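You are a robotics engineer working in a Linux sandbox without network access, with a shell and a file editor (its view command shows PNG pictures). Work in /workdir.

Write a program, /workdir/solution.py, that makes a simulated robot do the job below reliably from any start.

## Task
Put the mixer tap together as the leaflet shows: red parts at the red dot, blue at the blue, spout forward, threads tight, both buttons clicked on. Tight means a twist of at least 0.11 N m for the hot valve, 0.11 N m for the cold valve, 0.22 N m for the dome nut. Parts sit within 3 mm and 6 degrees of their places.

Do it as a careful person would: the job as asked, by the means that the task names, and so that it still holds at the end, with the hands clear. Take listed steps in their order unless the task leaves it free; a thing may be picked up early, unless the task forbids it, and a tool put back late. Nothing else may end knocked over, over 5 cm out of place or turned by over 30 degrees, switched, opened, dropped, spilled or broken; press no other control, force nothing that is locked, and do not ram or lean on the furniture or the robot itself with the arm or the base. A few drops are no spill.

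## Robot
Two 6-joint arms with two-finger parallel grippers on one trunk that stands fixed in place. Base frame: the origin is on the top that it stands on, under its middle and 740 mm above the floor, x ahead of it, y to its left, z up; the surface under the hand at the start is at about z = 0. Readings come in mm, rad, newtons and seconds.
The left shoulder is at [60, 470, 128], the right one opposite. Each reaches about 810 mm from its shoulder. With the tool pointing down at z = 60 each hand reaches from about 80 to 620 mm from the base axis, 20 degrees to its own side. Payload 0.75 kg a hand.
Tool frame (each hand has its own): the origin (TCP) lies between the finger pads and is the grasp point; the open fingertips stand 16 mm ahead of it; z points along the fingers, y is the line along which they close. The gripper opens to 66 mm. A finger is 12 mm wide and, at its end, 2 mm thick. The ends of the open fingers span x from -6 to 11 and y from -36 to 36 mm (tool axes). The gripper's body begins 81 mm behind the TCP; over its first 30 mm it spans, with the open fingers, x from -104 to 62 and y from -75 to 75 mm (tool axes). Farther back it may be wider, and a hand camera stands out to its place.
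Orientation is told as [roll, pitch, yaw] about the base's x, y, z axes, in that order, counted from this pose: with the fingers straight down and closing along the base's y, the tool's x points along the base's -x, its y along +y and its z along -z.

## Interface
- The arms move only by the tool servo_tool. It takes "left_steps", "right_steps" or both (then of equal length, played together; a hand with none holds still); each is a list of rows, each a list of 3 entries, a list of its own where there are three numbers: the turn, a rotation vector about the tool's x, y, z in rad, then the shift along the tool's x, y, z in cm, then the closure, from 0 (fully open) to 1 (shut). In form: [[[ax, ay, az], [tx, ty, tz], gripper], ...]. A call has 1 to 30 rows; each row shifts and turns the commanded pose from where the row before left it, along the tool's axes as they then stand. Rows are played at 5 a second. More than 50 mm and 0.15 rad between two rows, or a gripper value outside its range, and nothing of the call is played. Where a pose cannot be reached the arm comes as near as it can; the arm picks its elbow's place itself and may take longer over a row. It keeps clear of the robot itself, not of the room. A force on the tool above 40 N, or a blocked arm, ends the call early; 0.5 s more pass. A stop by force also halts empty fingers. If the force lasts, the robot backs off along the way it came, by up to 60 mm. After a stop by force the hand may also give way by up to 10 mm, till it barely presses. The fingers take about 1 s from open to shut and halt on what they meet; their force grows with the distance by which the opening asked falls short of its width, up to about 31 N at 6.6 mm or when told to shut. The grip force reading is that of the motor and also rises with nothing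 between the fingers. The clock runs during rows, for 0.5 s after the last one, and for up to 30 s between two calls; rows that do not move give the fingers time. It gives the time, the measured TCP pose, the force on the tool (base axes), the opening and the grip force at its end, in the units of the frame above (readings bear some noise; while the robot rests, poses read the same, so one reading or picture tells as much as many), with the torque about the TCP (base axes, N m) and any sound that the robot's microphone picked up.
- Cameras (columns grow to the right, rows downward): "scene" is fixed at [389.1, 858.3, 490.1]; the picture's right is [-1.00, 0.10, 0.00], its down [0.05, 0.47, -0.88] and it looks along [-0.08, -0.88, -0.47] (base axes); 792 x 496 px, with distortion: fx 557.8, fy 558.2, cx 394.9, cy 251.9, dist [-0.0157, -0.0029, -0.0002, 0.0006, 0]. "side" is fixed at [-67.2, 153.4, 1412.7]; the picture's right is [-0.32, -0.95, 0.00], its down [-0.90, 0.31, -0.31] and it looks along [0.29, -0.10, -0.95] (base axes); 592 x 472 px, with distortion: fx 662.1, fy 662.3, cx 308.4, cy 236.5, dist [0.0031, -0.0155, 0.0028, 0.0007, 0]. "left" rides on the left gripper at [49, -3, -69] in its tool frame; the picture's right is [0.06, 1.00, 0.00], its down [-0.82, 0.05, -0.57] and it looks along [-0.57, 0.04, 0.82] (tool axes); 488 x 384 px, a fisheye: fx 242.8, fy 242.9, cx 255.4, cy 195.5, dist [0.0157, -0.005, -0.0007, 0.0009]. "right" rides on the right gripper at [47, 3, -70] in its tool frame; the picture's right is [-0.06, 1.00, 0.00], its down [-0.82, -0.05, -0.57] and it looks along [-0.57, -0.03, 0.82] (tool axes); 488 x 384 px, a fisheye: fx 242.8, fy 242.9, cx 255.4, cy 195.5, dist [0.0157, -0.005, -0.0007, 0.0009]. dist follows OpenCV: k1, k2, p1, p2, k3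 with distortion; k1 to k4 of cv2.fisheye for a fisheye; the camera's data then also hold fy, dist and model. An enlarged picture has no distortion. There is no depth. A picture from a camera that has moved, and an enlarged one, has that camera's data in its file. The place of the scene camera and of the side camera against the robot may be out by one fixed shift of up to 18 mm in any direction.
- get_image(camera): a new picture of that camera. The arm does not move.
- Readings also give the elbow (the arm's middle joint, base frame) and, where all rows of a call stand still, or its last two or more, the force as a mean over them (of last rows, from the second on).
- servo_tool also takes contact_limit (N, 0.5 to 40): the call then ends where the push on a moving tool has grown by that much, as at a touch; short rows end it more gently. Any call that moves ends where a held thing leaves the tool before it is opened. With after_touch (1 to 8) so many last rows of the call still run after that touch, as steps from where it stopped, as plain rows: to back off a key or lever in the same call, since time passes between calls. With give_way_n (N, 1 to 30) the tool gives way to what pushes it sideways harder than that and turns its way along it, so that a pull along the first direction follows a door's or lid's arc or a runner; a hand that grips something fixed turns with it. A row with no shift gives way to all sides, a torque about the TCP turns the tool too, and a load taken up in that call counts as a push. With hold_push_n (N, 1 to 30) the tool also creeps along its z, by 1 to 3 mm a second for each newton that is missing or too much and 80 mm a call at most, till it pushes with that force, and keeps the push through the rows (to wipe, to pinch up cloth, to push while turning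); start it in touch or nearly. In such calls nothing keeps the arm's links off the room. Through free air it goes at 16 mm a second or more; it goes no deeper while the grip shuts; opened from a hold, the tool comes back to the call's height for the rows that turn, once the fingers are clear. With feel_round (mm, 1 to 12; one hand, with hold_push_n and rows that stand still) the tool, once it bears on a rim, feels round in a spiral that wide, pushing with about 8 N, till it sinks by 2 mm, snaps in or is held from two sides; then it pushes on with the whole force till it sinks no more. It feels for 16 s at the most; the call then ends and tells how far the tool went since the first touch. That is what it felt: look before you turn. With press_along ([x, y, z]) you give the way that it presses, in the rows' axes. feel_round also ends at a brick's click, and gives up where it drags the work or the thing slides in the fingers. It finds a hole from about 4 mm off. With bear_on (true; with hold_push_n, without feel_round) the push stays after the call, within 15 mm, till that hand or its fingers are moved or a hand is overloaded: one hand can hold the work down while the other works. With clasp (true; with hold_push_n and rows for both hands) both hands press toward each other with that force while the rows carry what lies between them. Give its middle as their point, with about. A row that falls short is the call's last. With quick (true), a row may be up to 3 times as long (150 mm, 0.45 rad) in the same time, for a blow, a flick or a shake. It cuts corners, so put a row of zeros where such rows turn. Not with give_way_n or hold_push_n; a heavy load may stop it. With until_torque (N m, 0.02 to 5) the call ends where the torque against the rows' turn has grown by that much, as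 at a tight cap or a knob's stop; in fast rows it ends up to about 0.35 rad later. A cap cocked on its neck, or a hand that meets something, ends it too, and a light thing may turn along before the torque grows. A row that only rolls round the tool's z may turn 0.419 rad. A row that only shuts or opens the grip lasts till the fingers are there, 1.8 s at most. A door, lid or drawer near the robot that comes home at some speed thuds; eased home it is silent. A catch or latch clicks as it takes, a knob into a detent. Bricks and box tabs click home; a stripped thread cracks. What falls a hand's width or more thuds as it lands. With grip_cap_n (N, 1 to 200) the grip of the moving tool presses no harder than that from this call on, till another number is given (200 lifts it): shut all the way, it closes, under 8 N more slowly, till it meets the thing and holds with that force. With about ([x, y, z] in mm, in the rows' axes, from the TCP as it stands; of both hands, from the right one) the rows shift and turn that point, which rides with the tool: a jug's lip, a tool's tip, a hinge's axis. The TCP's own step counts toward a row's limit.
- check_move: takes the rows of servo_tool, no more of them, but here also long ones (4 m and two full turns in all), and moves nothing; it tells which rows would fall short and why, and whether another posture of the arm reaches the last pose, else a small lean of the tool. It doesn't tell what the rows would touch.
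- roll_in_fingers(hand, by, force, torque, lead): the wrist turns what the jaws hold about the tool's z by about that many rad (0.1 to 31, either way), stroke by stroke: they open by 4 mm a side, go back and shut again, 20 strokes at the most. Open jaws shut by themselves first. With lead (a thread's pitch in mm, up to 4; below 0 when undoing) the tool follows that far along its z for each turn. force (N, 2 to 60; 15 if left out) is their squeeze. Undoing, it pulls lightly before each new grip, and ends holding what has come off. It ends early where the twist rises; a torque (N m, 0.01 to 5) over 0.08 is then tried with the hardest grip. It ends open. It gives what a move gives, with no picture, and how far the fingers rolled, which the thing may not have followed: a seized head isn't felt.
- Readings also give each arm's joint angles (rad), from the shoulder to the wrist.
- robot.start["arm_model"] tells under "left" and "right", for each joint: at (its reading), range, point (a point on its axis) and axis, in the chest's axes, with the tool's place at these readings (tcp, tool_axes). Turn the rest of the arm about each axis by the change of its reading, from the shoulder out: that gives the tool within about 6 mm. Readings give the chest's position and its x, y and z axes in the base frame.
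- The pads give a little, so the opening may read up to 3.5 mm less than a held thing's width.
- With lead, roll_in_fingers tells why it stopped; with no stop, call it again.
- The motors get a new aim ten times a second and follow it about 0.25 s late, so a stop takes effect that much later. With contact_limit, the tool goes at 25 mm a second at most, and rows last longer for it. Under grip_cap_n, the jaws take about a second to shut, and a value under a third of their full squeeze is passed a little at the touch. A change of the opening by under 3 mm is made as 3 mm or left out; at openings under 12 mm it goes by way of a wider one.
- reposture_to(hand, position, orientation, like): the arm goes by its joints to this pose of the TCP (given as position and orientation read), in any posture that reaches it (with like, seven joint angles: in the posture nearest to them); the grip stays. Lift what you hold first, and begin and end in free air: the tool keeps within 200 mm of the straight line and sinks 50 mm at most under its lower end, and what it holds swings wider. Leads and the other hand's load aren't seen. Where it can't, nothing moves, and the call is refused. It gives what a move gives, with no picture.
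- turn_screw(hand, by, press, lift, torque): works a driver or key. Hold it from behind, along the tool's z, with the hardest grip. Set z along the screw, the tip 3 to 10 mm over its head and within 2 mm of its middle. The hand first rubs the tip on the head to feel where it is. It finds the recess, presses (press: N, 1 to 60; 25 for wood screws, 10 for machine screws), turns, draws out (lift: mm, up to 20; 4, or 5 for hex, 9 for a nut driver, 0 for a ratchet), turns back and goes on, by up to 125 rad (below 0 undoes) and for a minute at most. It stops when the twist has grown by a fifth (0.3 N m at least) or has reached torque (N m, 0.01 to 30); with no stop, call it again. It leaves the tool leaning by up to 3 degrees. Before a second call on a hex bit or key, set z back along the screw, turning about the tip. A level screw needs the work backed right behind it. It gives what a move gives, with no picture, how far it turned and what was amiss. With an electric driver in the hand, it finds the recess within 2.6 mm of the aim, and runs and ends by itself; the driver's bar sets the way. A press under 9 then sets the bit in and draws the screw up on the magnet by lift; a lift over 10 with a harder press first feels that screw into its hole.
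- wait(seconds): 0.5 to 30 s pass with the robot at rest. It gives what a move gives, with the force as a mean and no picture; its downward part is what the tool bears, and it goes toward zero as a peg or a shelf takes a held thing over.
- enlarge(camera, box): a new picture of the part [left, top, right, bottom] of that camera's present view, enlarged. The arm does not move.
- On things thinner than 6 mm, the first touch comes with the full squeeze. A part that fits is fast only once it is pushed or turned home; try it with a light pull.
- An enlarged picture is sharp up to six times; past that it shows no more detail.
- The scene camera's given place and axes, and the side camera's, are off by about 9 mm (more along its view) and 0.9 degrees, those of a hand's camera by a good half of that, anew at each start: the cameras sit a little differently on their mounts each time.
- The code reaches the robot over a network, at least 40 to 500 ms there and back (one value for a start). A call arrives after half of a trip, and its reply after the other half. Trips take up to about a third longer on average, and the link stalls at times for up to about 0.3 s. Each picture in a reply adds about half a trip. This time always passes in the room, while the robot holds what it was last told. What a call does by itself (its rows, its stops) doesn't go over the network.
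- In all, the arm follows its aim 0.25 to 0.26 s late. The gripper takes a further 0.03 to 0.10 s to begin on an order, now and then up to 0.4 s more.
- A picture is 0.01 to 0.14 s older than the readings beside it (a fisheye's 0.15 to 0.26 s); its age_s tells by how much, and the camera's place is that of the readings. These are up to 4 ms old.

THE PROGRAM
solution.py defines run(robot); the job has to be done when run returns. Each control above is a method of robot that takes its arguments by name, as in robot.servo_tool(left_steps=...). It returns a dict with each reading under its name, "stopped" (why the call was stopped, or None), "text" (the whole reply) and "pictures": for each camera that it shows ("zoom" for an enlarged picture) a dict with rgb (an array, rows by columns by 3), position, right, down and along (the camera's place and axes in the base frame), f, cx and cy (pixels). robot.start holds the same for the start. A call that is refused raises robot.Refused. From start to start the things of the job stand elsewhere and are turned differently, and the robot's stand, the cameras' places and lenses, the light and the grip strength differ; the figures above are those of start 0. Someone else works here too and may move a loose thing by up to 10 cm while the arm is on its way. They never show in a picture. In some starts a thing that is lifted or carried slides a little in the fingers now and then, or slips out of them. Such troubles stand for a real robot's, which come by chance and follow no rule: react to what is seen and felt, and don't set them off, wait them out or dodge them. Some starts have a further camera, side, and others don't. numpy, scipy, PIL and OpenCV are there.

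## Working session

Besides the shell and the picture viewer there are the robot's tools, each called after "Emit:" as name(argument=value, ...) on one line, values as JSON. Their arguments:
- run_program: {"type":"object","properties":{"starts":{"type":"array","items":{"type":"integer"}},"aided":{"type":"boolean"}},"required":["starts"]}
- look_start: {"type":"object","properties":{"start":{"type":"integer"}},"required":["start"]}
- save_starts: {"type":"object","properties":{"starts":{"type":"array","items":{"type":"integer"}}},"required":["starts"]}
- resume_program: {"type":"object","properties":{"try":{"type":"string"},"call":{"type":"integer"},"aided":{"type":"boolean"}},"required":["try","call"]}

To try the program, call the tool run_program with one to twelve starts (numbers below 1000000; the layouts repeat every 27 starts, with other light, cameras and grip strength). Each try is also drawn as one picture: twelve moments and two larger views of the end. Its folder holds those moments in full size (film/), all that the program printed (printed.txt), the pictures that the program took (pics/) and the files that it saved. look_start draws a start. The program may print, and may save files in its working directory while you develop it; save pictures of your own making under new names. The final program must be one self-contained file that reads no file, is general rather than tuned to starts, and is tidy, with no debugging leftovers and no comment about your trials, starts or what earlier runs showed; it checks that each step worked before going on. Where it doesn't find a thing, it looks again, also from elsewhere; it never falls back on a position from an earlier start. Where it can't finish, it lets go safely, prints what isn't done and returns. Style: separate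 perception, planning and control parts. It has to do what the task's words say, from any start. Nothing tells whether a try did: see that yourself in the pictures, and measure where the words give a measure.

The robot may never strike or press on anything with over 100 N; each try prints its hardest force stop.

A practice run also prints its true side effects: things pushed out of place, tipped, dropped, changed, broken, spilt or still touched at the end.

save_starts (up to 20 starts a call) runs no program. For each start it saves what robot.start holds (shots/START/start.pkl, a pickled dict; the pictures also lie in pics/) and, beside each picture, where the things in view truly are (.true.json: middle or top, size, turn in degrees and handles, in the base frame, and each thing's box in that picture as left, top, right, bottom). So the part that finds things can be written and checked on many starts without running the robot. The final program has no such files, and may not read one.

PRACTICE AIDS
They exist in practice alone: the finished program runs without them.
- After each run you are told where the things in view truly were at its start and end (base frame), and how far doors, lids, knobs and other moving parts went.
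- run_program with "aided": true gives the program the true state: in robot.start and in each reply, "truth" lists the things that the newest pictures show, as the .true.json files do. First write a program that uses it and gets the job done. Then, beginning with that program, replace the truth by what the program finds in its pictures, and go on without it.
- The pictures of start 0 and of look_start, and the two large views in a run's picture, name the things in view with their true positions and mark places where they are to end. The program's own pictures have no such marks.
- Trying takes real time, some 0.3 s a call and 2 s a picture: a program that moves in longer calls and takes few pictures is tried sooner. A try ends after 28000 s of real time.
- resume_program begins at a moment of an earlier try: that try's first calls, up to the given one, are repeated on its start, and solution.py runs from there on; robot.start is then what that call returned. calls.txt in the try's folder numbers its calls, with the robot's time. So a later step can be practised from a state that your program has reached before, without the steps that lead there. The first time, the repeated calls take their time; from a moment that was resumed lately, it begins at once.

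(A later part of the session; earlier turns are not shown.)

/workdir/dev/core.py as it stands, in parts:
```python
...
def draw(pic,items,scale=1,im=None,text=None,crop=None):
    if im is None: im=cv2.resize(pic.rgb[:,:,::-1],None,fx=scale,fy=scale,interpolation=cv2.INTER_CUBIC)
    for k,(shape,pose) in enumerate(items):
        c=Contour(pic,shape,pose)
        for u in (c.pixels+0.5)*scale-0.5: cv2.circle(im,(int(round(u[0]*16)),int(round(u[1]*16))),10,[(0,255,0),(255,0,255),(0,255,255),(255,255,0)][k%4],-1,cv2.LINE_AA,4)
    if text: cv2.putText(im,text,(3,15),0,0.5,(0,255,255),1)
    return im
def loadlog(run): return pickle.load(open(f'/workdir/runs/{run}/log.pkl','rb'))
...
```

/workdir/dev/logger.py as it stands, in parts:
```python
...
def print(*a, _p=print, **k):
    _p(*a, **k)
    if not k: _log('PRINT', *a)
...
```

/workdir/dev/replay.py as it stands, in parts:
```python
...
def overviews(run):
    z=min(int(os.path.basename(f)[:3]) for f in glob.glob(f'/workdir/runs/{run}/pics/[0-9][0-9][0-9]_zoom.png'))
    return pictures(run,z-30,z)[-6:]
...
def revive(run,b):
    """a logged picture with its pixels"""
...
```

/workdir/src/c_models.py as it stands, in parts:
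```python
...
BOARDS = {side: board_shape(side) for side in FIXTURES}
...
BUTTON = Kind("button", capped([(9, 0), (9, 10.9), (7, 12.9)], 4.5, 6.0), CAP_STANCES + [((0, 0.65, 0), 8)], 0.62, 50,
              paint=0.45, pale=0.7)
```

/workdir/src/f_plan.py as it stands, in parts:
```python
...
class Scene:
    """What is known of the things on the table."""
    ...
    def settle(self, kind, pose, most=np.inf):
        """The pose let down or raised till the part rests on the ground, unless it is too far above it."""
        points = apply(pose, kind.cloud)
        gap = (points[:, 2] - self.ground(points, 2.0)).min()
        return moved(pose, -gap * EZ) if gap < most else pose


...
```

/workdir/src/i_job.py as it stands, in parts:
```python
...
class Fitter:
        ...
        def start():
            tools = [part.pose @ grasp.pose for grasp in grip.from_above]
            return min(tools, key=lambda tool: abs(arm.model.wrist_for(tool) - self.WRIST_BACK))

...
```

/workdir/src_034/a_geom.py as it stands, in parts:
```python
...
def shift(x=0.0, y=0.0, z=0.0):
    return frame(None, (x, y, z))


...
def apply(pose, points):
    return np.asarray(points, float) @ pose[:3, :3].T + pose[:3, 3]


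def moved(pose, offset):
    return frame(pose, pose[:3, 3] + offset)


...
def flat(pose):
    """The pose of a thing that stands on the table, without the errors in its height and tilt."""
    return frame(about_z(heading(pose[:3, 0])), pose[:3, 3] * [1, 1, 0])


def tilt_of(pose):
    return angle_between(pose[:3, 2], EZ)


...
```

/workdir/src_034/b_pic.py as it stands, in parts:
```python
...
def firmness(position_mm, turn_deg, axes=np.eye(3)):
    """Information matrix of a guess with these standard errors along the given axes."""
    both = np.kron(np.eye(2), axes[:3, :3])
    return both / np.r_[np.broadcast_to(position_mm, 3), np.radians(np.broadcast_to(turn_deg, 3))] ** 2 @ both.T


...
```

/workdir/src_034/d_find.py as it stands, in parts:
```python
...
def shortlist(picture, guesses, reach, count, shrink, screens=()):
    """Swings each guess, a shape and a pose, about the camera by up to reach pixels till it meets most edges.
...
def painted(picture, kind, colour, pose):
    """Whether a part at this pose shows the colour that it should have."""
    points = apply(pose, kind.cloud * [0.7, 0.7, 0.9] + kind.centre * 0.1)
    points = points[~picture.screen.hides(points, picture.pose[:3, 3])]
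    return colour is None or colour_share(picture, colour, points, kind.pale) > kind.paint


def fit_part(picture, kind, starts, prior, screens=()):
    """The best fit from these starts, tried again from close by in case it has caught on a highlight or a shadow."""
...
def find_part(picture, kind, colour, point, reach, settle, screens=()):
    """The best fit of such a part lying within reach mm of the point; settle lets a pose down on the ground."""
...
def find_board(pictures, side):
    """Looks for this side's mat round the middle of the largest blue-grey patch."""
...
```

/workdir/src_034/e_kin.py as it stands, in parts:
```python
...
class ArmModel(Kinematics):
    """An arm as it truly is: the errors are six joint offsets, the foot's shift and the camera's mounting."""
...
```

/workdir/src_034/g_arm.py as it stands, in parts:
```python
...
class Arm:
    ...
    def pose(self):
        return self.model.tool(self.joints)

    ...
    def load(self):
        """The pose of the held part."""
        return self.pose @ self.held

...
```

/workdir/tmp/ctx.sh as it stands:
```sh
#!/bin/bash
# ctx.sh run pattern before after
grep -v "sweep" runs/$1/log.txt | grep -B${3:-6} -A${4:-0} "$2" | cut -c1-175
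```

```bash
cd /workdir && cat dev/replay.py dev/ed.py dev/logger.py tmp/hook_drop.py tmp/sp1.py
```

```text
"""pictures of a dev run with the poses that the program gave them"""
from core import *
import json
def pictures(run,first=0,last=10**9):
    d=loadlog(run); start=pickle.load(open('/workdir/shots/0/start.pkl','rb'))
    out=[]; models={}
    for h,e in zip(('left','right'),d['errors']):
        m=ArmModel(start,h); m.errors=e; models[h]=m
    for f in sorted(glob.glob(f'/workdir/runs/{run}/pics/*.png')):
        n,h=os.path.basename(f)[:-4].split('_'); n=int(n)
        if not first<=n<=last or h not in models: continue
        data=json.load(open(f[:-4]+'.json')); data['rgb']=cv2.imread(f)[:,:,::-1]; p=Picture(data); m=models[h]
        best=min(d['calls'],key=lambda c:norm(read_pose(c[2],h)@m.told_mount-p.told)); r=best[2]
        q=m.backward(read_pose(r,h),np.array(r[h+'_joint angles'])[JOINTS])
        p.pose=m.camera(q); p.screen=Shape().include(fingers_screen(r[h+'_width']),m.tool(q),0); p.n=n; p.hand=h; out.append(p)
    return out
def overviews(run):
    z=min(int(os.path.basename(f)[:3]) for f in glob.glob(f'/workdir/runs/{run}/pics/[0-9][0-9][0-9]_zoom.png'))
    return pictures(run,z-30,z)[-6:]
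_IDX={}
def revive(run,b):
    """a logged picture with its pixels"""
    if run not in _IDX:
        _IDX[run]=[(f,np.r_[j['position'],j['cx'],j['cy']]) for f in glob.glob(f'/workdir/runs/{run}/pics/*.json') if 'true' not in f for j in [json.load(open(f))]]
    key=np.r_[b['told'][:3,3],b['centre']]; f=min(_IDX[run],key=lambda x:norm(x[1]-key))[0]
    p=Picture.__new__(Picture); p.__dict__.update(b); p._tones={}; p._directions={}
    p.rgb=np.ascontiguousarray(cv2.imread(f[:-5]+'.png')[:,:,::-1])
    if isinstance(p.screen,dict): s=Shape(); s.__dict__.update(p.screen); p.screen=s
    return p
def sub(f,a,b):
    s=open(f).read(); assert s.count(a)==1,(f,a,s.count(a)); open(f,'w').write(s.replace(a,b))
def span(f,a,b,new):
    s=open(f).read(); assert s.count(a)==1,(f,a,s.count(a)); i=s.index(a); j=s.index(b,i+1); open(f,'w').write(s[:i]+new+s[j:])
A,B,C,D,E,F,G,H,J=['/workdir/src/'+n+'.py' for n in 'a_geom b_pic c_models d_find e_kin f_plan g_arm h_look i_job'.split()]


# ---------------------------------------------------------------- development logging
import os, time, pickle, traceback, copy
np.set_printoptions(precision=1, suppress=True, linewidth=200)
class _Rec:
    def __init__(s, robot):
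        s._r, s.start, s.Refused, s.n, s.t, s.t0, s.calls = robot, robot.start, robot.Refused, 0, 0, time.time(), []
    def __getattr__(s, k):
        f = getattr(s._r, k)
        def call(**kw):
            try: r = f(**kw)
            except s.Refused as e:
                _log('REFUSED', k, e); raise
            s.n += 1; s.t = r.get('time_s', s.t)
            if k == 'servo_tool': s.calls.append((s.n, kw, {a: b for a, b in r.items() if a not in ('pictures', 'truth', 'text')}))
            if r.get('heard'): _log('HEARD', r['heard'])
            if r.get('stopped'): _log('STOPPED', r['stopped'][:100])
            for p in r.get('pictures', {}).values(): p['n'] = s.n
            return r
        return call
_R = None; _F = None; _FITS = []
def _log(*a):
    with open('log.txt', 'a') as f: print(f'[{_R.n} {_R.t:.0f}s]', *a, file=f)
def print(*a, _p=print, **k):
    _p(*a, **k)
    if not k: _log('PRINT', *a)
def _d6(a, b): return difference(a, b) * [1, 1, 1, 57.3, 57.3, 57.3]
def _shot(pic, shape, fit, name, screens=()):
    im = np.ascontiguousarray(pic.rgb[:, :, ::-1]); c = Contour(pic, shape, fit.pose, screens)
    for u in c.pixels: cv2.circle(im, (int(u[0] * 16), int(u[1] * 16)), 9, (0, 255, 0), -1, cv2.LINE_AA, 4)
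    cv2.putText(im, f'{pic.n} {name} {fit.score:.2f}', (3, 18), 0, 0.6, (0, 255, 255), 2)
    os.makedirs('fits', exist_ok=True); cv2.imwrite(f'fits/{pic.n:04d}_{name.replace(" ", "_")}.jpg', im, [1, 85])
def _bare(p):
    q = dict(p.__dict__); q['rgb'] = None; q['_tones'] = {}; q['_directions'] = {}; q['screen'] = q['screen'] and q['screen'].__dict__; return q
def _wrap(owner, name):
    def deco(f):
        old = getattr(owner, name) if owner else globals()[name]
        new = lambda *a, **k: f(old, *a, **k)
        setattr(owner, name, new) if owner else globals().__setitem__(name, new)
    return deco
@_wrap(Picture, '__init__')
def _(old, s, data, *a): old(s, data, *a); s.n = data.get('n', 0)
@_wrap(None, 'refind_part')
def _(old, pic, kind, poses, prior, reach, screens=(), *a, **k):
    f = old(pic, kind, poses, prior, reach, screens, *a, **k); _shot(pic, kind.shape, f, kind.name, screens)
    _FITS.append(('refind', _bare(pic), kind.name, poses, prior, reach, [x.__dict__ for x in screens], f.pose))
    _log('   fit', kind.name, f'{f.score:.2f} {f.support:.0f}', _d6(poses[0], f.pose)); return f
@_wrap(None, 'slide_part')
def _(old, pic, kind, poses, screens):
    f = old(pic, kind, poses, screens); _shot(pic, kind.shape, f, 'slide ' + kind.name, screens)
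    _FITS.append(('slide', _bare(pic), kind.name, poses, [x.__dict__ for x in screens], f.pose))
    _log('   slide', kind.name, f'{f.score:.2f} {f.support:.0f}', _d6(poses[0], f.pose)); return f
@_wrap(Arm, 'sweep')
def _(old, a, path): old(a, path); _log('   sweep', a.hand[0], len(path), 'off', _d6(a.model.tool(path[-1]), a.pose), 'mrad', ((a.joints - path[-1]) * 1000).round())
@_wrap(Arm, 'lean')
def _(old, a, j, rows):
    r = old(a, j, rows)
    if rows == 5: _log('  drag', a.pose[:3, 3], _state(a))
    return r
_SEEN = []
@_wrap(None, 'find_part')
def _(old, pic, kind, colour, point, *a):
    f = old(pic, kind, colour, point, *a); _SEEN.append((f, kind, pic, colour, point)); return f
@_wrap(Lookout, 'inspect')
def _(old, s, point, *a):
    _SEEN.clear(); p = old(s, point, *a); _SEEN.sort(key=lambda x: -x[0].merit)
    _log('inspect', point, '->', p and (p.name, p.pose[:3, 3], round(tilt_of(p.pose) * 57)), [f'{x[1].name} {x[0].score:.2f} {x[0].support:.0f}' for x in _SEEN[:3]])
    x = next((x for x in _SEEN if p and x[1] is p.kind), _SEEN and _SEEN[0])
    if x: _shot(x[2], x[1].shape, x[0], ('' if p else 'NO ') + x[1].name); _FITS.append(('find', _bare(x[2]), x[1].name, x[3], x[4], x[0].pose))
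    return p
@_wrap(None, 'fit_tap')
def _(old, whole, close, tap, body, screens=()):
    f = old(whole, close, tap, body, screens); _shot(close, tap, f, 'tap', screens)
    _FITS.append(('tap', _bare(whole), _bare(close), tap.__dict__, body, [x.__dict__ for x in screens], f.pose))
    _log('   tap', f'{f.score:.2f} {f.support:.0f}', _d6(body, f.pose), 'at', f.pose[:3, 3]); return f
def _state(a):
    s = f"{a.hand[0]} w{a.opening} F{a.reply[a.hand + '_force']}"
    if a.part:
        L = _F.scene.lie(a.part, a.load); s += f' lie {L[:3, 3]} tilt {tilt_of(L) * 57:.1f} yaw {heading(L[:3, 0]) * 57:.0f}'
    return s
for _n in ('in_hand',):
    @_wrap(Lookout, _n)
    def _(old, s, arm, *a): old(s, arm, *a); _log('  in hand', _state(arm))
@_wrap(Lookout, 'on_tap')
def _(old, s, p, *a, **k):
    old(s, p, *a, **k); L = None if p.pose is None else s.scene.lie(p, p.pose)
    _log('  on tap', p.name, L is not None and f'{L[:3, 3]} tilt {tilt_of(L) * 57:.1f} yaw {heading(L[:3, 0]) * 57:.0f}')
@_wrap(Lookout, 'spout_heading')
def _(old, s, p): r = old(s, p); _log('  spout heading', round(r * 57.3, 1)); return r
@_wrap(Arm, 'push')
def _(old, a, force, *x, **k):
    r = old(a, force, *x, **k)
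    if norm(force): _log('  push', norm(force), _state(a))
    return r
@_wrap(Arm, 'feel')
def _(old, a, d): _log('  feel from', _state(a)); old(a, d); _log('  feel to', _state(a))
@_wrap(Arm, 'trim')
def _(old, a, point, goal, *x): old(a, point, goal, *x); _log('  trim', (goal - apply(a.pose, point))[:2], _state(a))
@_wrap(Arm, 'grip')
def _(old, a, w): old(a, w); _log('  grip', round(w), _state(a))
@_wrap(Arm, 'roll')
def _(old, a, angle, *x, **k):
    r = old(a, angle, *x, **k)
    if k or abs(angle) < 0.1: _log(f"  roll {angle:.2f} wrist {a.wrist:.2f} twist {a.twist:.2f} z {a.pose[2, 3]:.1f} w {a.opening}")
    return r
@_wrap(Fitter, 'close_on')
def _(old, s, arm, tool, grip): old(s, arm, tool, grip); _log('  closed off by', _d6(tool, arm.pose))
@_wrap(Fitter, 'pick')
def _(old, s, arm, p, g):
    _log(' pick', p.name, arm.hand, 'at', p.pose[:3, 3], 'tilt', round(tilt_of(p.pose) * 57), 'hold', g.hold, 'lean', round(g.lean * 57.3), 'open', g.opening); old(s, arm, p, g)
for _n in ('draw_in', 'install', 'set_down', 'screw', 'aim_spout', 'recover', 'offer', 'click'):
    @_wrap(Fitter, _n)
    def _(old, s, *a, n=_n):
        _log('=====' if n == 'install' else '==', n, *[getattr(x, 'name', '') for x in a], f'real {time.time() - _R.t0:.0f}'); return old(s, *a)
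@_wrap(Lookout, 'find_body')
def _(old, s, p): old(s, p); _log('  body found', s.scene.body[:2, 3], round(heading(s.scene.body[:3, 0]) * 57.3))
@_wrap(Lookout, 'map_table')
def _(old, s, *a):
    r = old(s, *a); _log('  furniture', len(s.scene.furniture), [p[:2, 3] for p in s.scene.furniture.values()]); return r
@_wrap(Lookout, 'locate')
def _(old, s, p): _log('== locate', p.name, p.last); return old(s, p)
def run(robot):
    global _R, _F
    _R = _Rec(robot); _F = Fitter(_R)
    try:
        #HOOK
        _F.run()
    except Exception: print(traceback.format_exc()[-900:])
    pickle.dump(dict(fits=_FITS, calls=_R.calls, errors=[a.model.errors for a in _F.crew.arms], body=_F.scene.body), open('log.pkl', 'wb'))
    print(f'calls {_R.n} real {time.time() - _R.t0:.0f} s')
rng = np.random.default_rng(int(abs(robot.start['left_position'][0] * 1000 + robot.start['right_position'][1] * 77))); carried = set()
old_sweep = Arm.sweep
def sweep(a, path):
    if a.part and a.part not in carried:
        carried.add(a.part)
        if rng.random() < 0.45:
            k = 1 + int(rng.random() * (len(path) - 1)); w = a.closure
            a.slack = np.zeros(6)
            rows = list(path[:k]); a.follow(rows, False)
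            a.grip(GRIPS[a.part.kind].width + 14); a.grip(0)
            print('DROP', a.part.name, a.load[:3, 3].round())
            raise Trouble('dropped')
    old_sweep(a, path)
Arm.sweep = sweep
import sys; sys.path.insert(0,'/workdir/dev')
from replay import *
import time
run='034_start80'; d=loadlog(run)
F=[f for f in d['fits'] if f[0]=='find' and f[2]=='spout']
pics=overviews(run)
sc=Scene([ArmModel(pickle.load(open('/workdir/shots/0/start.pkl','rb')),h) for h in ('left','right')])
sc.body=d['body']
for side in (1,-1):
    f=find_board([p for p in pics if (p.hand=='left')==(side==1)],side); sc.furniture[BOARDS[side]]=flat(f.pose); print(f.score,f.pose[:3,3])
def variants():
    yield 'old',SPOUT
    yield 'new',Kind("spout", SPOUT.shape, [(vector, 32) for vector in (UPRIGHT, (0, 0.26, 0),(0.28,0.24,0),(-0.28,0.24,0), (1.5, 0, 0), (-1.5, 0, 0))],0.45, 160, 1, marks=[(0, 0, 19), (75, 0, 35), (140, 0, 65)])
ims=[]
for f in F[:5]:
    p=revive(run,f[1])
    for n,K in variants():
        t=time.time(); r=find_part(p,K,None,f[4],40,sc.settle,())
        print(p.n,n,f'{r.score:.2f} {r.support:.0f}',apply(r.pose,K.centre),round(tilt_of(r.pose)*57),r.pose[2,:3],f'{time.time()-t:.1f}s')
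        if n=='new': ims.append(draw(p,[(K.shape,r.pose)],1.5))
for k,im in enumerate(ims): cv2.imwrite(f'tmp/x{k}.png',im)
```

```bash
cd /workdir && ls runs/037_start25/pics | grep -E "^05[56]" ; cat dev/mont.py; python dev/mont.py tmp/m.png 2 1.2 runs/037_start25/fits/0056_NO_nut.jpg runs/037_start25/fits/0688_button.jpg runs/037_start25/fits/0080_NO_shroud.jpg runs/037_start25/fits/0073_NO_nut.jpg
```

```text
055_right.json
055_right.png
import sys,cv2,numpy as np
def mont(files,out,cols,scale=1.0,labels=True):
    ims=[]
    for f in files:
        im=cv2.imread(f) if isinstance(f,str) else f
        if im is None: continue
        im=cv2.resize(im,None,fx=scale,fy=scale,interpolation=cv2.INTER_AREA if scale<1 else cv2.INTER_CUBIC)
        if labels and isinstance(f,str): cv2.putText(im,f[-28:],(3,12),0,0.4,(0,255,255),1)
        ims.append(im)
    h=max(i.shape[0] for i in ims); w=max(i.shape[1] for i in ims)
    rows=(len(ims)+cols-1)//cols
    M=np.zeros((rows*h,cols*w,3),np.uint8)
    for k,im in enumerate(ims):
        r,c=divmod(k,cols); M[r*h:r*h+im.shape[0],c*w:c*w+im.shape[1]]=im
    cv2.imwrite(out,M)
if __name__=='__main__':
    mont(sys.argv[4:],sys.argv[1],int(sys.argv[2]),float(sys.argv[3]))
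```

View /workdir/tmp/m.png

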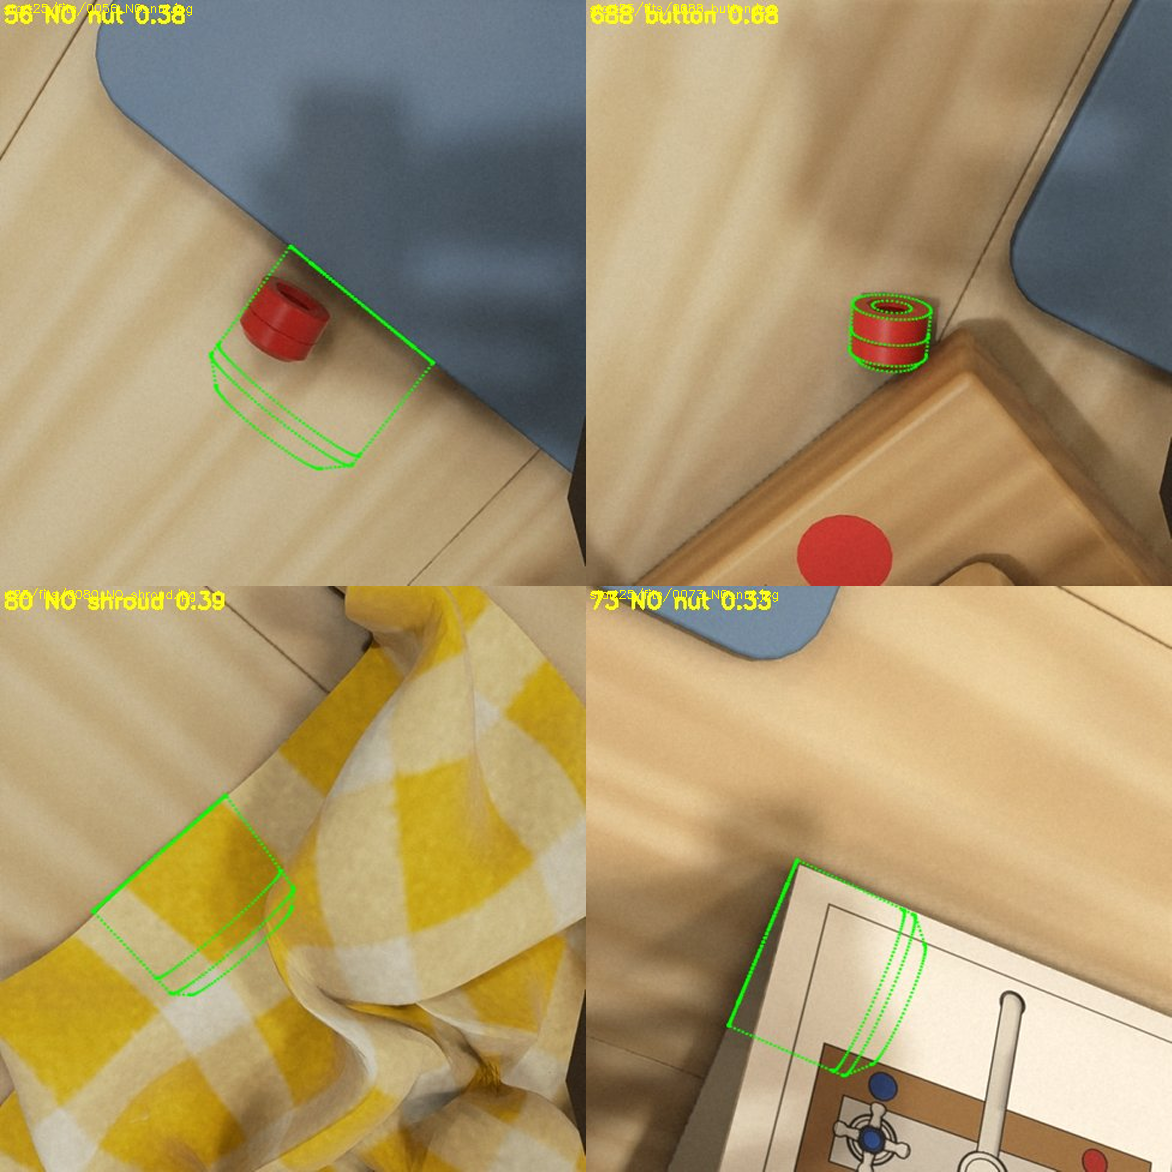

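```bash
cd /workdir && cat dev/core.py && cat > tmp/b1.py <<'EOF'
import sys; sys.path.insert(0,'/workdir/dev')
from replay import *
import time
run='037_start25'; d=loadlog(run)
F=[f for f in d['fits'] if f[0]=='find' and f[1]['n']==56]
pics=overviews(run)
sc=Scene([ArmModel(pickle.load(open('/workdir/shots/0/start.pkl','rb')),h) for h in ('left','right')])
sc.body=d['body']@shift(0,400,0)
for side in (1,-1):
    f=find_board([p for p in pics if (p.hand=='left')==(side==1)],side); sc.furniture[BOARDS[side]]=flat(f.pose); print(f.score,f.pose[:3,3])
f=F[0]; p=revive(run,f[1])
r=find_part(p,BUTTON,'red',f[4],28,sc.settle,())
print(f'{r.score:.2f} {r.support:.0f}',apply(r.pose,BUTTON.centre),round(tilt_of(r.pose)*57))
cv2.imwrite('tmp/x0.png',draw(p,[(BUTTON.shape,r.pose)],1.5))
EOF
python tmp/b1.py; sed -n 1,217p src/b_pic.py
```

```text
"""development loader: runs the source parts in one namespace"""
import glob,pickle,sys,os
os.environ.setdefault('OPENBLAS_NUM_THREADS','1')
for _f in sorted(glob.glob(os.environ.get('SRC','/workdir/src')+'/*.py')): exec(compile(open(_f).read(),_f,'exec'),globals())
from mont import mont
np.set_printoptions(precision=2,suppress=True,linewidth=170)
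def draw(pic,items,scale=1,im=None,text=None,crop=None):
    if im is None: im=cv2.resize(pic.rgb[:,:,::-1],None,fx=scale,fy=scale,interpolation=cv2.INTER_CUBIC)
    for k,(shape,pose) in enumerate(items):
        c=Contour(pic,shape,pose)
        for u in (c.pixels+0.5)*scale-0.5: cv2.circle(im,(int(round(u[0]*16)),int(round(u[1]*16))),10,[(0,255,0),(255,0,255),(0,255,255),(255,255,0)][k%4],-1,cv2.LINE_AA,4)
    if text: cv2.putText(im,text,(3,15),0,0.5,(0,255,255),1)
    return im
def loadlog(run): return pickle.load(open(f'/workdir/runs/{run}/log.pkl','rb'))
def calibrate_dims(build,dims,groups,free,sigmas=(3,2,1.5,1,1),prior=None,screens=()):
    """groups: list of [pictures, pose]; joint least squares over dims and poses"""
    prior=firmness(30,10) if prior is None else prior
    for sigma in sigmas:
        S=build(dims); P=[build({**dims,k:dims[k]+1e-3}) for k in free]
        H=np.eye(len(free))*0.3; g=np.zeros(len(free)); sc=[]; keep=[]
        for G in groups:
            f=fit_shape(G[0],S,G[1],prior,(sigma,)); G[1]=f.pose; sc.append(f.score)
            A=prior.copy(); B=np.zeros((6,len(free))); a=np.zeros(6)
            for pic in G[0]:
                c=Contour(pic,S,G[1])
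                if len(c.points)<6: continue
                c.search(2.5*sigma+1,0.7); gone,Jp=c.misfit(G[1]); e,w=c.match(gone,sigma); w=w*c.weights/(2*sigma)**2
                eye=inverse(inverse(pic.pose)@G[1])[:3,3]; base=S.outline(eye)[0]
                D=[]
                for p in P:
                    o=p.outline(eye)[0]
                    D.append((((o-base)[c.index]*1e3@G[1][:3,:3].T)*Jp[:,:3]).sum(1) if o.shape==base.shape else np.zeros(len(e)))
                D=np.array(D).T
                A+=(Jp.T*w)@Jp; B+=(Jp.T*w)@D; a+=(Jp.T*w)@e; H+=(D.T*w)@D; g+=(D.T*w)@e
            Ai=np.linalg.inv(A); H-=B.T@Ai@B; g-=B.T@Ai@a; keep.append((Ai,B,a))
        d=np.linalg.solve(H,g)
        for k,x in zip(free,d): dims[k]+=x
        for G,(Ai,B,a) in zip(groups,keep): G[1]=nudged(G[1],Ai@(a-B@d))
    print('score',np.round(sc,2)); print({k:f'{dims[k]:.2f}±{s:.2f}' for k,s in zip(free,np.sqrt(np.diag(np.linalg.inv(H))))})
    return dims
0.7503472400650525 [369.86 286.59  -2.06]
0.7002547470852066 [ 375.64 -345.26   -3.14]
0.45 57 [283.42 148.84   8.29] 25
# ======================================================================================
# Perception: pictures and edge fitting
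# ======================================================================================

DARK = 14  # added to the brightness that a contrast is measured against, so grain in the shade counts little
TONES = np.array([[0.33, 0.34, 0.33], [0.9, 0.0, -0.9], [-0.6, 1.2, -0.6]], np.float32)


class Picture:
    """One picture, with the best known pose of its camera in the room."""

    def __init__(self, data, pose=None):
        self.rgb = np.ascontiguousarray(data["rgb"])
        self.height, self.width = self.rgb.shape[:2]
        self.focal = np.array([data["f"], data.get("fy", data["f"])])
        self.centre = np.array([data["cx"], data["cy"]])
        self.fisheye = data["dist"] if data.get("model") == "fisheye" else None
        axes = np.column_stack([data["right"], data["down"], data["along"]])
        self.told = frame(Rotation.from_matrix(axes).as_matrix(), data["position"])
        self.pose = self.told if pose is None else pose
        self.screen = None
        self._tones, self._directions = {}, {}

    def project(self, points):
        """Pixels of points given in the camera's frame."""
        if self.fisheye is None:
            return points[..., :2] / np.maximum(points[..., 2:], 1e-3) * self.focal + self.centre
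        radius = np.linalg.norm(points[..., :2], axis=-1, keepdims=True) + 1e-9
        return points[..., :2] / radius * self._bend(np.arctan2(radius, points[..., 2:])) * self.focal + self.centre

    def _bend(self, angle):
        k, square = self.fisheye, angle * angle
        return angle * (1 + square * (k[0] + square * (k[1] + square * (k[2] + square * k[3]))))

    def pixels(self, points):
        return self.project(apply(inverse(self.pose), points))

    def rays(self, pixels):
        """Directions in the room of these pixels."""
        plane = (np.asarray(pixels, float) - self.centre) / self.focal
        if self.fisheye is None:
            rays = np.concatenate([plane, np.ones_like(plane[..., :1])], -1)
        else:
            angle = bent = np.linalg.norm(plane, axis=-1, keepdims=True) + 1e-9
            for _ in range(4):
                angle = angle + bent - self._bend(angle)
            rays = np.concatenate([plane / bent * np.sin(angle), np.cos(angle)], -1)
        return unit(rays) @ self.pose[:3, :3].T

    def on_plane(self, pixels, z):
        rays = self.rays(pixels)
        return self.pose[:3, 3] + rays * ((z - self.pose[2, 3]) / np.minimum(rays[..., 2:], -1e-3))

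    def contains(self, pixels, margin=3):
        return ((pixels >= margin) & (pixels < [self.width - margin, self.height - margin])).all(-1)

    def tones(self, blur):
        """Brightness and two colour differences."""
        if blur not in self._tones:
            self._tones[blur] = cv2.transform(cv2.GaussianBlur(self.rgb.astype(np.float32), (0, 0), blur), TONES)
        return self._tones[blur]

    def directions(self, shrink):
        if shrink not in self._directions:
            small = cv2.resize(self.tones(0.7), None, fx=1 / shrink, fy=1 / shrink, interpolation=cv2.INTER_AREA)
            self._directions[shrink] = direction_maps(small)
        return self._directions[shrink]

    def scale(self, point):
        """Pixels a millimetre at this point."""
        return self.focal[0] / norm(point - self.pose[:3, 3])


def sample(image, pixels):
    grid = np.ascontiguousarray(pixels, np.float32)
    return cv2.remap(image, grid, None, cv2.INTER_LINEAR, borderMode=cv2.BORDER_REPLICATE)


class Contour:
    """The samples of a shape's outline that one picture shows, and the edges found across them."""

    def __init__(self, picture, shape, pose, screens=(), most=None):
        self.picture = picture
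        self.to_camera = inverse(picture.pose)
        local = self.to_camera @ pose
        eye = inverse(local)[:3, 3]
        points, tangents, lifted, weights = shape.outline(eye)
        seen = apply(local, points)
        keep = np.flatnonzero((weights > 0) & (seen[:, 2] > 10) & picture.contains(picture.project(seen)))
        if most and len(keep) > most:
            keep = keep[np.linspace(0, len(keep) - 1, most).astype(int)]
        keep = keep[~shape.hides(lifted[keep], eye)]
        for screen in filter(None, (picture.screen, *screens)):
            keep = keep[~screen.hides(apply(pose, lifted[keep]), picture.pose[:3, 3])]
        seen, tangents = seen[keep], tangents[keep] @ local[:3, :3].T
        self.index, self.points = keep, points[keep]
        self.pixels = picture.project(seen)
        self.planes = unit(np.cross(seen, tangents))
        run = picture.project(seen + 0.1 * tangents) - self.pixels
        self.tangents = unit(run)
        self.normals = self.tangents[:, ::-1] * [1, -1]
        self.gain = 10 * ((picture.project(seen + 0.1 * self.planes) - self.pixels) * self.normals).sum(1)
        lengths = np.minimum(10 * np.linalg.norm(run, axis=1) / (np.abs(self.gain) + 1e-9), 1)
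        cell = 1.2 * picture.scale(pose[:3, 3])  # samples that fall together count once
        cells = (self.pixels // cell).astype(int) @ [1, 331] % 8191
        self.weights = weights[keep] * lengths / np.maximum(np.bincount(cells, lengths)[cells] / 1.6, 1)

    def search(self, reach, blur):
        """Finds the edges within reach pixels of each sample."""
        step = max(0.5, 0.6 * blur)
        count = int(reach / step) + 2
        offsets = np.arange(-count, count + 1) * step
        line = self.pixels[:, None] + offsets[None, :, None] * self.normals[:, None]
        tones = self.picture.tones(blur)
        lanes = [sample(tones, line + k * (1 + blur) * self.tangents[:, None]) for k in (-1, 0, 1)]
        profile = sum(lanes) / 3
        rise = np.linalg.norm(profile[:, 2:] - profile[:, :-2], axis=2) / (2 * step)
        sideways = np.linalg.norm(lanes[2] - lanes[0], axis=2)[:, 1:-1] / (2 + 2 * blur)
        before, peak, after = rise[:, :-2], rise[:, 1:-1], rise[:, 2:]
        contrast = (peak - 1.2 * sideways[:, 1:-1]).clip(0) * (blur + 0.7) * 2.5 / (profile[:, 2:-2, 0] + DARK)
        self.strength = ((peak > before) & (peak >= after)) * contrast ** 2 / (contrast ** 2 + 0.1 ** 2)
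        self.offsets = offsets[2:-2] + step * 0.5 * (before - after) / np.minimum(before + after - 2 * peak, -1e-9)
        return self

    def misfit(self, pose):
        """How far each sample has gone along its normal at this pose, and the rates of that."""
        room = apply(pose, self.points)
        scale = self.gain[:, None] * self.planes
        gone = (scale * apply(self.to_camera, room)).sum(1)
        pull = scale @ self.to_camera[:3, :3]
        return gone, np.hstack([pull, np.cross(room - pose[:3, 3], pull)])

    def match(self, gone, sigma):
        """The likeliest edge for each sample, and the trust in it."""
        errors = self.offsets - gone[:, None]
        likely = self.strength * np.exp(-0.5 * np.minimum((errors / sigma) ** 2, 50))
        best = likely.argmax(1)[:, None]
        return np.take_along_axis(errors, best, 1)[:, 0], np.take_along_axis(likely, best, 1)[:, 0]


class Fit:
    """A shape's pose, how much of its outline the pictures bear out, and how firmly they fix it."""

    def __init__(self, pose, score=0.0, support=0.0, information=None):
        self.pose, self.score, self.support = pose, score, support
        self.information = np.zeros((6, 6)) if information is None else information
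        self.merit = score * support


def firmness(position_mm, turn_deg, axes=np.eye(3)):
    """Information matrix of a guess with these standard errors along the given axes."""
    both = np.kron(np.eye(2), axes[:3, :3])
    return both / np.r_[np.broadcast_to(position_mm, 3), np.radians(np.broadcast_to(turn_deg, 3))] ** 2 @ both.T


def fit_shape(pictures, shape, pose, prior, sigmas=(6, 3, 1.5, 1), screens=(), anchor=None):
    """Moves the shape till its outline lies on the pictures' edges, from coarse to fine."""
    anchor = pose if anchor is None else anchor
    for sigma in sigmas:
        contours = [Contour(picture, shape, pose, screens) for picture in pictures]
        contours = [c.search(2.5 * sigma + 1, 0.7 if sigma < 2.5 else 1.2 if sigma < 5 else 2.0)
                    for c in contours if len(c.points) > 5]
        if not contours:
            return Fit(pose)
        for _ in range(4):
            information, pull, support, total = np.zeros((6, 6)), np.zeros(6), 0.0, 1e-9
            for contour in contours:
                gone, rates = contour.misfit(pose)
                errors, trust = contour.match(gone, sigma)
                weighted = rates.T * (trust * contour.weights / (2 * sigma) ** 2)
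                information += weighted @ rates
                pull += weighted @ errors
                support += trust @ contour.weights
                total += contour.weights.sum()
            pose = nudged(pose, np.linalg.solve(information + prior, pull + prior @ difference(pose, anchor)))
    return Fit(pose, float(support / total), float(support), information)


DIRECTIONS = 8


def direction_maps(tones):
    """For each of eight edge directions, how strongly such an edge shows near each pixel."""
    gx, gy = cv2.Sobel(tones, cv2.CV_32F, 1, 0, scale=0.125), cv2.Sobel(tones, cv2.CV_32F, 0, 1, scale=0.125)
    add = np.ones((1, 3), np.float32)
    xx, yy, xy = (cv2.transform(product, add) for product in (gx * gx, gy * gy, gx * gy))
    energy = np.hypot(xx - yy, 2 * xy) + 1e-9
    strength = energy / (energy + (0.035 * (tones[..., 0] + DARK)) ** 2)
    maps = []
    for angle in np.arange(DIRECTIONS) * 2 * np.pi / DIRECTIONS:
        agreement = 0.5 + ((xx - yy) * np.float32(np.cos(angle)) + 2 * xy * np.float32(np.sin(angle))) / (2 * energy)
        agreement *= agreement
        agreement *= agreement
        maps.append(cv2.GaussianBlur(strength * agreement * agreement, (0, 0), 0.8))
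    maps = np.array(maps)
    return maps - 0.7 * maps.mean(0)


def slide(maps, pixels, normals, weights, reach, most=150):
    """Scores of a set of edge samples for every shift within reach."""
    pick = np.linspace(0, len(pixels) - 1, min(most, len(pixels))).astype(int)
    bins = np.round(np.arctan2(normals[pick, 1], normals[pick, 0]) * DIRECTIONS / np.pi).astype(int) % DIRECTIONS
    size = 2 * reach + 1
    scores = np.zeros((size, size), np.float32)
    for k, (x, y), weight in zip(bins, np.round(pixels[pick]).astype(int) - reach, weights[pick].astype(np.float32)):
        left, top = max(-x, 0), max(-y, 0)
        window = maps[k, y + top:max(y + size, 0), x + left:max(x + size, 0)]
        scores[top:top + window.shape[0], left:left + window.shape[1]] += weight * window
    return scores / (weights[pick].sum() + 1e-9)


def peaks(scores, count, apart):
    """The highest separate maxima of a map, as (value, [x, y])."""
    tops = cv2.dilate(scores, np.ones((2 * apart + 1, 2 * apart + 1), np.uint8))
    rows, columns = np.nonzero((scores >= tops) & (scores > 0))
    order = np.argsort(-scores[rows, columns])[:count]
    return [(float(scores[rows[k], columns[k]]), np.array([columns[k], rows[k]], float)) for k in order]
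```

View /workdir/tmp/x0.png

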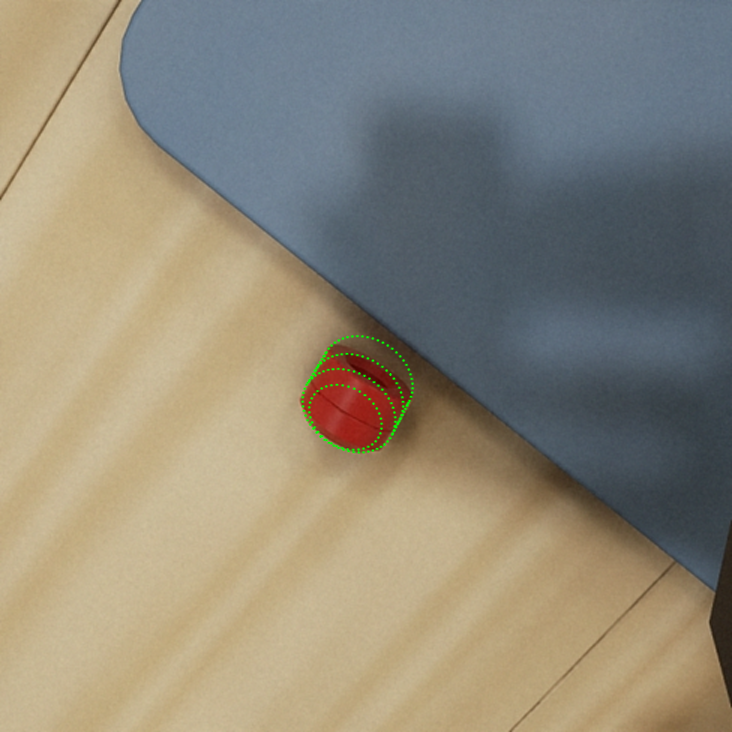

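```bash
cd /workdir && cat >> tmp/b1.py <<'EOF'
kind=BUTTON; point=f[4]; picture=p; settle=sc.settle
scale, eye = picture.scale(point), picture.pose[:3, 3]
def behind(pose, mark, aim):
    for _ in range(2):
        here = apply(pose, mark)
        pose = settle(kind, moved(pose, eye + (aim - eye) * (here[2] - eye[2]) / (aim[2] - eye[2]) - here))
    return pose
poses = [behind(rest, mark, point) for rest in kind.rests for mark in kind.marks]
found = shortlist(picture, [(kind.shape, pose) for pose in poses], 28 * scale, 30, max(2, round(scale)), ())
print(scale)
for i,s in found:
    q=behind(poses[i], kind.centre, apply(s, kind.centre)); r=fit_part(picture,kind,[q],firmness((10, 10, 2), (6, 6, 15)))
    print(i,round(tilt_of(q)*57),apply(q,kind.centre),painted(picture,kind,'red',q),f'{r.score:.2f} {r.support:.0f}',round(tilt_of(r.pose)*57),apply(r.pose,kind.centre))
EOF
python tmp/b1.py
```

```text
0.7503472400650525 [369.86 286.59  -2.06]
0.7002547470852066 [ 375.64 -345.26   -3.14]
0.45 57 [283.42 148.84   8.29] 25
3.6422322801045426
3 19 [283.05 147.87   9.02] True 0.40 42 16 [283.23 147.52   9.06]
4 19 [283.93 148.56   9.02] True 0.41 44 19 [283.66 147.59   8.9 ]
5 19 [283.93 148.57   9.02] True 0.35 45 12 [283.3  149.23   8.98]
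6 19 [283.23 149.46   9.02] True 0.40 50 19 [283.25 149.     8.78]
0 0 [282.79 148.1    6.45] True 0.36 46 7 [283.58 148.69   6.04]
2 19 [282.37 148.76   9.02] True 0.34 43 9 [282.54 147.95   9.22]
7 19 [283.23 149.46   9.02] True 0.45 57 25 [283.37 148.84   8.43]
30 37 [283.65 148.97  10.58] True 0.31 40 34 [283.68 148.92  10.79]
22 90 [283.93 148.56   9.  ] True 0.69 84 89 [283.55 147.96   8.51]
21 90 [283.06 147.86   9.  ] True 0.68 86 89 [283.57 147.85   8.22]
28 37 [282.62 146.68  10.58] True 0.31 39 32 [283.33 147.87  10.76]
29 37 [282.79 148.27  10.58] True 0.34 42 28 [282.75 149.28  11.13]
25 179 [283.67 148.8    6.45] True 0.33 41 172 [283.53 149.48   6.38]
26 37 [283.65 148.97  10.58] True 0.27 33 38 [282.96 149.08  10.28]
1 19 [282.37 148.76   9.02] True 0.31 40 19 [282.74 148.2    8.93]
8 19 [283.23 149.46   9.02] True 0.40 52 20 [283.38 149.22   8.94]
13 90 [283.23 149.45   9.  ] True 0.55 54 96 [283.57 148.85   7.33]
32 37 [282.96 149.86  10.58] True 0.44 54 30 [283.06 149.59  10.61]
10 90 [281.5  148.06   9.  ] True 0.33 33 85 [281.19 146.88   9.61]
27 37 [283.65 148.97  10.58] True 0.28 34 34 [282.76 148.63  10.48]
31 37 [282.96 149.86  10.58] True 0.38 47 32 [282.71 149.5   10.71]
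18 90 [280.64 147.36   9.  ] True 0.31 29 95 [281.26 146.7    8.25]
14 90 [283.23 149.45   9.  ] True 0.55 54 96 [283.57 148.84   7.25]
21 90 [282.21 154.36   9.  ] True 0.33 42 90 [282.67 154.27   8.98]
10 90 [288.81 149.58   9.  ] True 0.17 17 89 [287.38 150.37   8.99]
9 90 [282.37 148.76   9.  ] True 0.36 36 84 [280.62 150.4    9.94]
13 90 [282.38 155.92   9.  ] True 0.40 40 86 [282.89 154.63   8.65]
17 90 [281.   150.53   9.  ] True 0.36 32 95 [280.82 150.03   8.42]
18 90 [287.94 148.87   9.  ] True 0.14 13 87 [286.93 151.31   9.45]
33 37 [282.96 149.86  10.58] True 0.27 32 34 [284.17 149.88  10.73]
```

```bash
cd /workdir && for s in 5 19 15 27; do echo "== $s"; grep -n -E "DROP" runs/037_start$s/log.txt | tail -1; done; tmp/ctx.sh runs/037_start5 "DROP hot valve" 2 40 | grep -v sweep | cut -c1-190 | head -40;  tmp/ctx.sh runs/037_start19 "DROP spout" 2 40 | grep -v sweep | cut -c1-190 | head -40; du -sh runs; df -h /workdir | tail -1
```

```text
== 5
123:[147 309s] PRINT DROP hot valve [172.  13. 122.]
== 19
270:[350 618s] PRINT DROP spout [340. -76. 157.]
== 15
77:[99 237s] PRINT DROP hot valve [294.  91. 167.]
== 27
624:[745 1414s] PRINT DROP hot handle [267. -50. 166.]
6.6G	runs
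/dev/vda        252G  8.3G   73G  11% /grep: runs/runs/037_start5/log.txt: No such file or directory
grep: runs/runs/037_start19/log.txt: No such file or directory
```

```bash
cd /workdir && sed -n 120,175p runs/037_start5/log.txt | grep -v sweep | cut -c1-190;  sed -n 268,310p runs/037_start19/log.txt | grep -v sweep | cut -c1-190; ls runs/037_start5/fits | awk '$0>"0147" && $0<"0185"' | tr '\n' ' '; echo; ls runs/037_start19/fits | awk '$0>"0350" && $0<"0385"' | tr '\n' ' '
```

```text
[144 300s] == offer  hot valve real 384
[146 308s]   grip 38 l w38.0 F[-2.4, 1.6, -1.8] lie [-39.1  25.3  60.9] tilt 14.6 yaw -36
[147 309s]   grip 0 l w0.0 F[-1.6, 2.0, -0.4] lie [-38.9  25.3  60.9] tilt 14.5 yaw -36
[147 309s] PRINT DROP hot valve [172.  13. 122.]
[147 309s] PRINT Trying again: dropped
[147 309s] == recover real 394
[149 312s]   grip 10 l w9.9 F[-1.9, 2.7, -1.9]
[150 313s] ===== install hot valve real 397
[150 313s] == locate hot valve [172.3  13.4 122.4]
[154 321s] inspect [175.5  60.   20. ] -> None ['nut 0.31 74', 'valve 0.27 78', 'shroud 0.31 67']
[156 324s] inspect [175.4  77.7  20. ] -> None ['shroud 0.33 69', 'valve 0.28 78', 'nut 0.24 55']
[159 334s] inspect [ 211.9 -340.7   20. ] -> ('cold button', array([ 221.5, -355.8,    8.3]), 90) ['button 0.70 70', 'shroud 0.39 102', 'nut 0.39 101']
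[161 339s] inspect [ 272.  -469.8   20. ] -> None ['nut 0.38 110', 'shroud 0.40 84', 'ring 0.14 44']
[164 348s] inspect [179.2  19.2  50. ] -> None ['shroud 0.42 86', 'button 0.40 52', 'handle 0.19 60']
[166 352s] inspect [176.8 -25.7  50. ] -> None ['nut 0.35 82', 'shroud 0.32 66', 'ring 0.21 49']
[168 356s] inspect [122.3  22.2  50. ] -> None ['shroud 0.47 103', 'nut 0.42 98', 'ring 0.24 57']
[170 359s] inspect [119.9 -22.7  50. ] -> None ['shroud 0.47 100', 'nut 0.38 114', 'ring 0.72 49']
[172 364s] inspect [237.1  16.1  50. ] -> None ['ring 0.85 65', 'shroud 0.68 80', 'nut 0.41 89']
[174 368s] inspect [234.7 -28.8  50. ] -> None ['nut 0.48 113', 'shroud 0.28 87', 'ring 0.57 40']
[176 371s] inspect [174.4 -70.7  50. ] -> None ['nut 0.45 96', 'shroud 0.28 84', 'ring 0.19 66']
[180 379s] inspect [175.   56.9  20. ] -> None ['valve 0.50 67', 'nut 0.35 85', 'shroud 0.37 76']
[184 394s] inspect [299.4 563.5  20. ] -> None ['shroud 0.37 85', 'nut 0.29 81', 'ring 0.12 43']
[186 396s] inspect [324.4 555.9  20. ] -> None ['shroud 0.32 82', 'nut 0.29 68', 'ring 0.15 53']
[188 400s] inspect [253.8 578.1  20. ] -> None ['shroud 0.41 87', 'nut 0.33 80', 'ring 0.13 45']
[190 403s] inspect [214.7 561.9  20. ] -> None ['shroud 0.43 101', 'nut 0.38 98', 'ring 0.15 53']
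[208 458s]   furniture 3 [array([375.6, 276.7]), array([ 384. , -361.2]), array([569. , -59.5])]
[349 616s]   grip 54 r w53.8 F[-5.6, -7.8, -4.7] lie [-114.3  -69.7   76.6] tilt 1.8 yaw 33
[350 618s]   grip 0 r w0.0 F[-6.6, -8.5, -4.3] lie [-112.8  -69.3   78.3] tilt 1.5 yaw 33
[350 618s] PRINT DROP spout [340. -76. 157.]
[350 618s] PRINT Trying again: dropped
[350 618s] == recover real 833
[351 619s] ===== install spout real 834
[351 619s] == locate spout [340.8 -76.8 157.7]
[357 629s] inspect [489.1 470.7  20. ] -> None ['nut 0.60 185', 'shroud 0.38 106', 'spout 0.31 112']
[360 637s] inspect [311.1 -13.3  50.4] -> None ['shroud 0.45 86', 'spout 0.30 85', 'nut 0.27 58']
[363 642s] inspect [365.8   2.6  50.7] -> None ['spout 0.29 90', 'nut 0.27 49', 'shroud 0.35 35']
[368 651s] inspect [345.9 -82.7  20. ] -> None ['spout 0.32 111', 'nut 0.36 84', 'shroud 0.36 72']
[371 655s] inspect [ 335.3 -101.5   20. ] -> None ['spout 0.32 120', 'shroud 0.33 103', 'nut 0.33 76']
[374 660s] inspect [330.3 -63.8  20. ] -> None ['spout 0.31 119', 'nut 0.35 81', 'shroud 0.36 74']
[377 665s] inspect [323.8 -38.3  20. ] -> None ['nut 0.40 101', 'spout 0.34 110', 'shroud 0.36 96']
[381 679s] inspect [ 193.1 -244.6   20. ] -> None ['spout 0.34 144', 'shroud 0.42 106', 'nut 0.37 105']
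[400 736s]   furniture 3 [array([388.7, 361.5]), array([ 354.5, -241.9]), array([574. ,  61.8])]
[403 745s] inspect [334.3 -88.9  20. ] -> None ['spout 0.27 103', 'ring 0.28 92', 'nut 0.24 78']
[406 749s] inspect [322.6 -68.9  20. ] -> None ['spout 0.35 144', 'nut 0.23 65', 'shroud 0.21 70']
0154_NO_nut.jpg 0156_NO_shroud.jpg 0159_button.jpg 0161_NO_nut.jpg 0164_NO_shroud.jpg 0166_NO_nut.jpg 0168_NO_shroud.jpg 0170_NO_shroud.jpg 0172_NO_ring.jpg 0174_NO_nut.jpg 0176_NO_nut.jpg 0180_NO_valve.jpg 0184_NO_shroud.jpg 
0356_NO_nut.jpg 0359_NO_shroud.jpg 0363_NO_spout.jpg 0368_NO_spout.jpg 0371_NO_spout.jpg 0374_NO_spout.jpg 0376_NO_nut.jpg 0381_NO_spout.jpg 
```

```bash
cd /workdir && python dev/mont.py tmp/m.png 3 0.9 runs/037_start5/fits/0154_NO_nut.jpg runs/037_start5/fits/0164_NO_shroud.jpg runs/037_start5/fits/0180_NO_valve.jpg runs/037_start19/fits/0363_NO_spout.jpg runs/037_start19/fits/0368_NO_spout.jpg runs/037_start19/fits/0374_NO_spout.jpg
```

```text
(no output)
```

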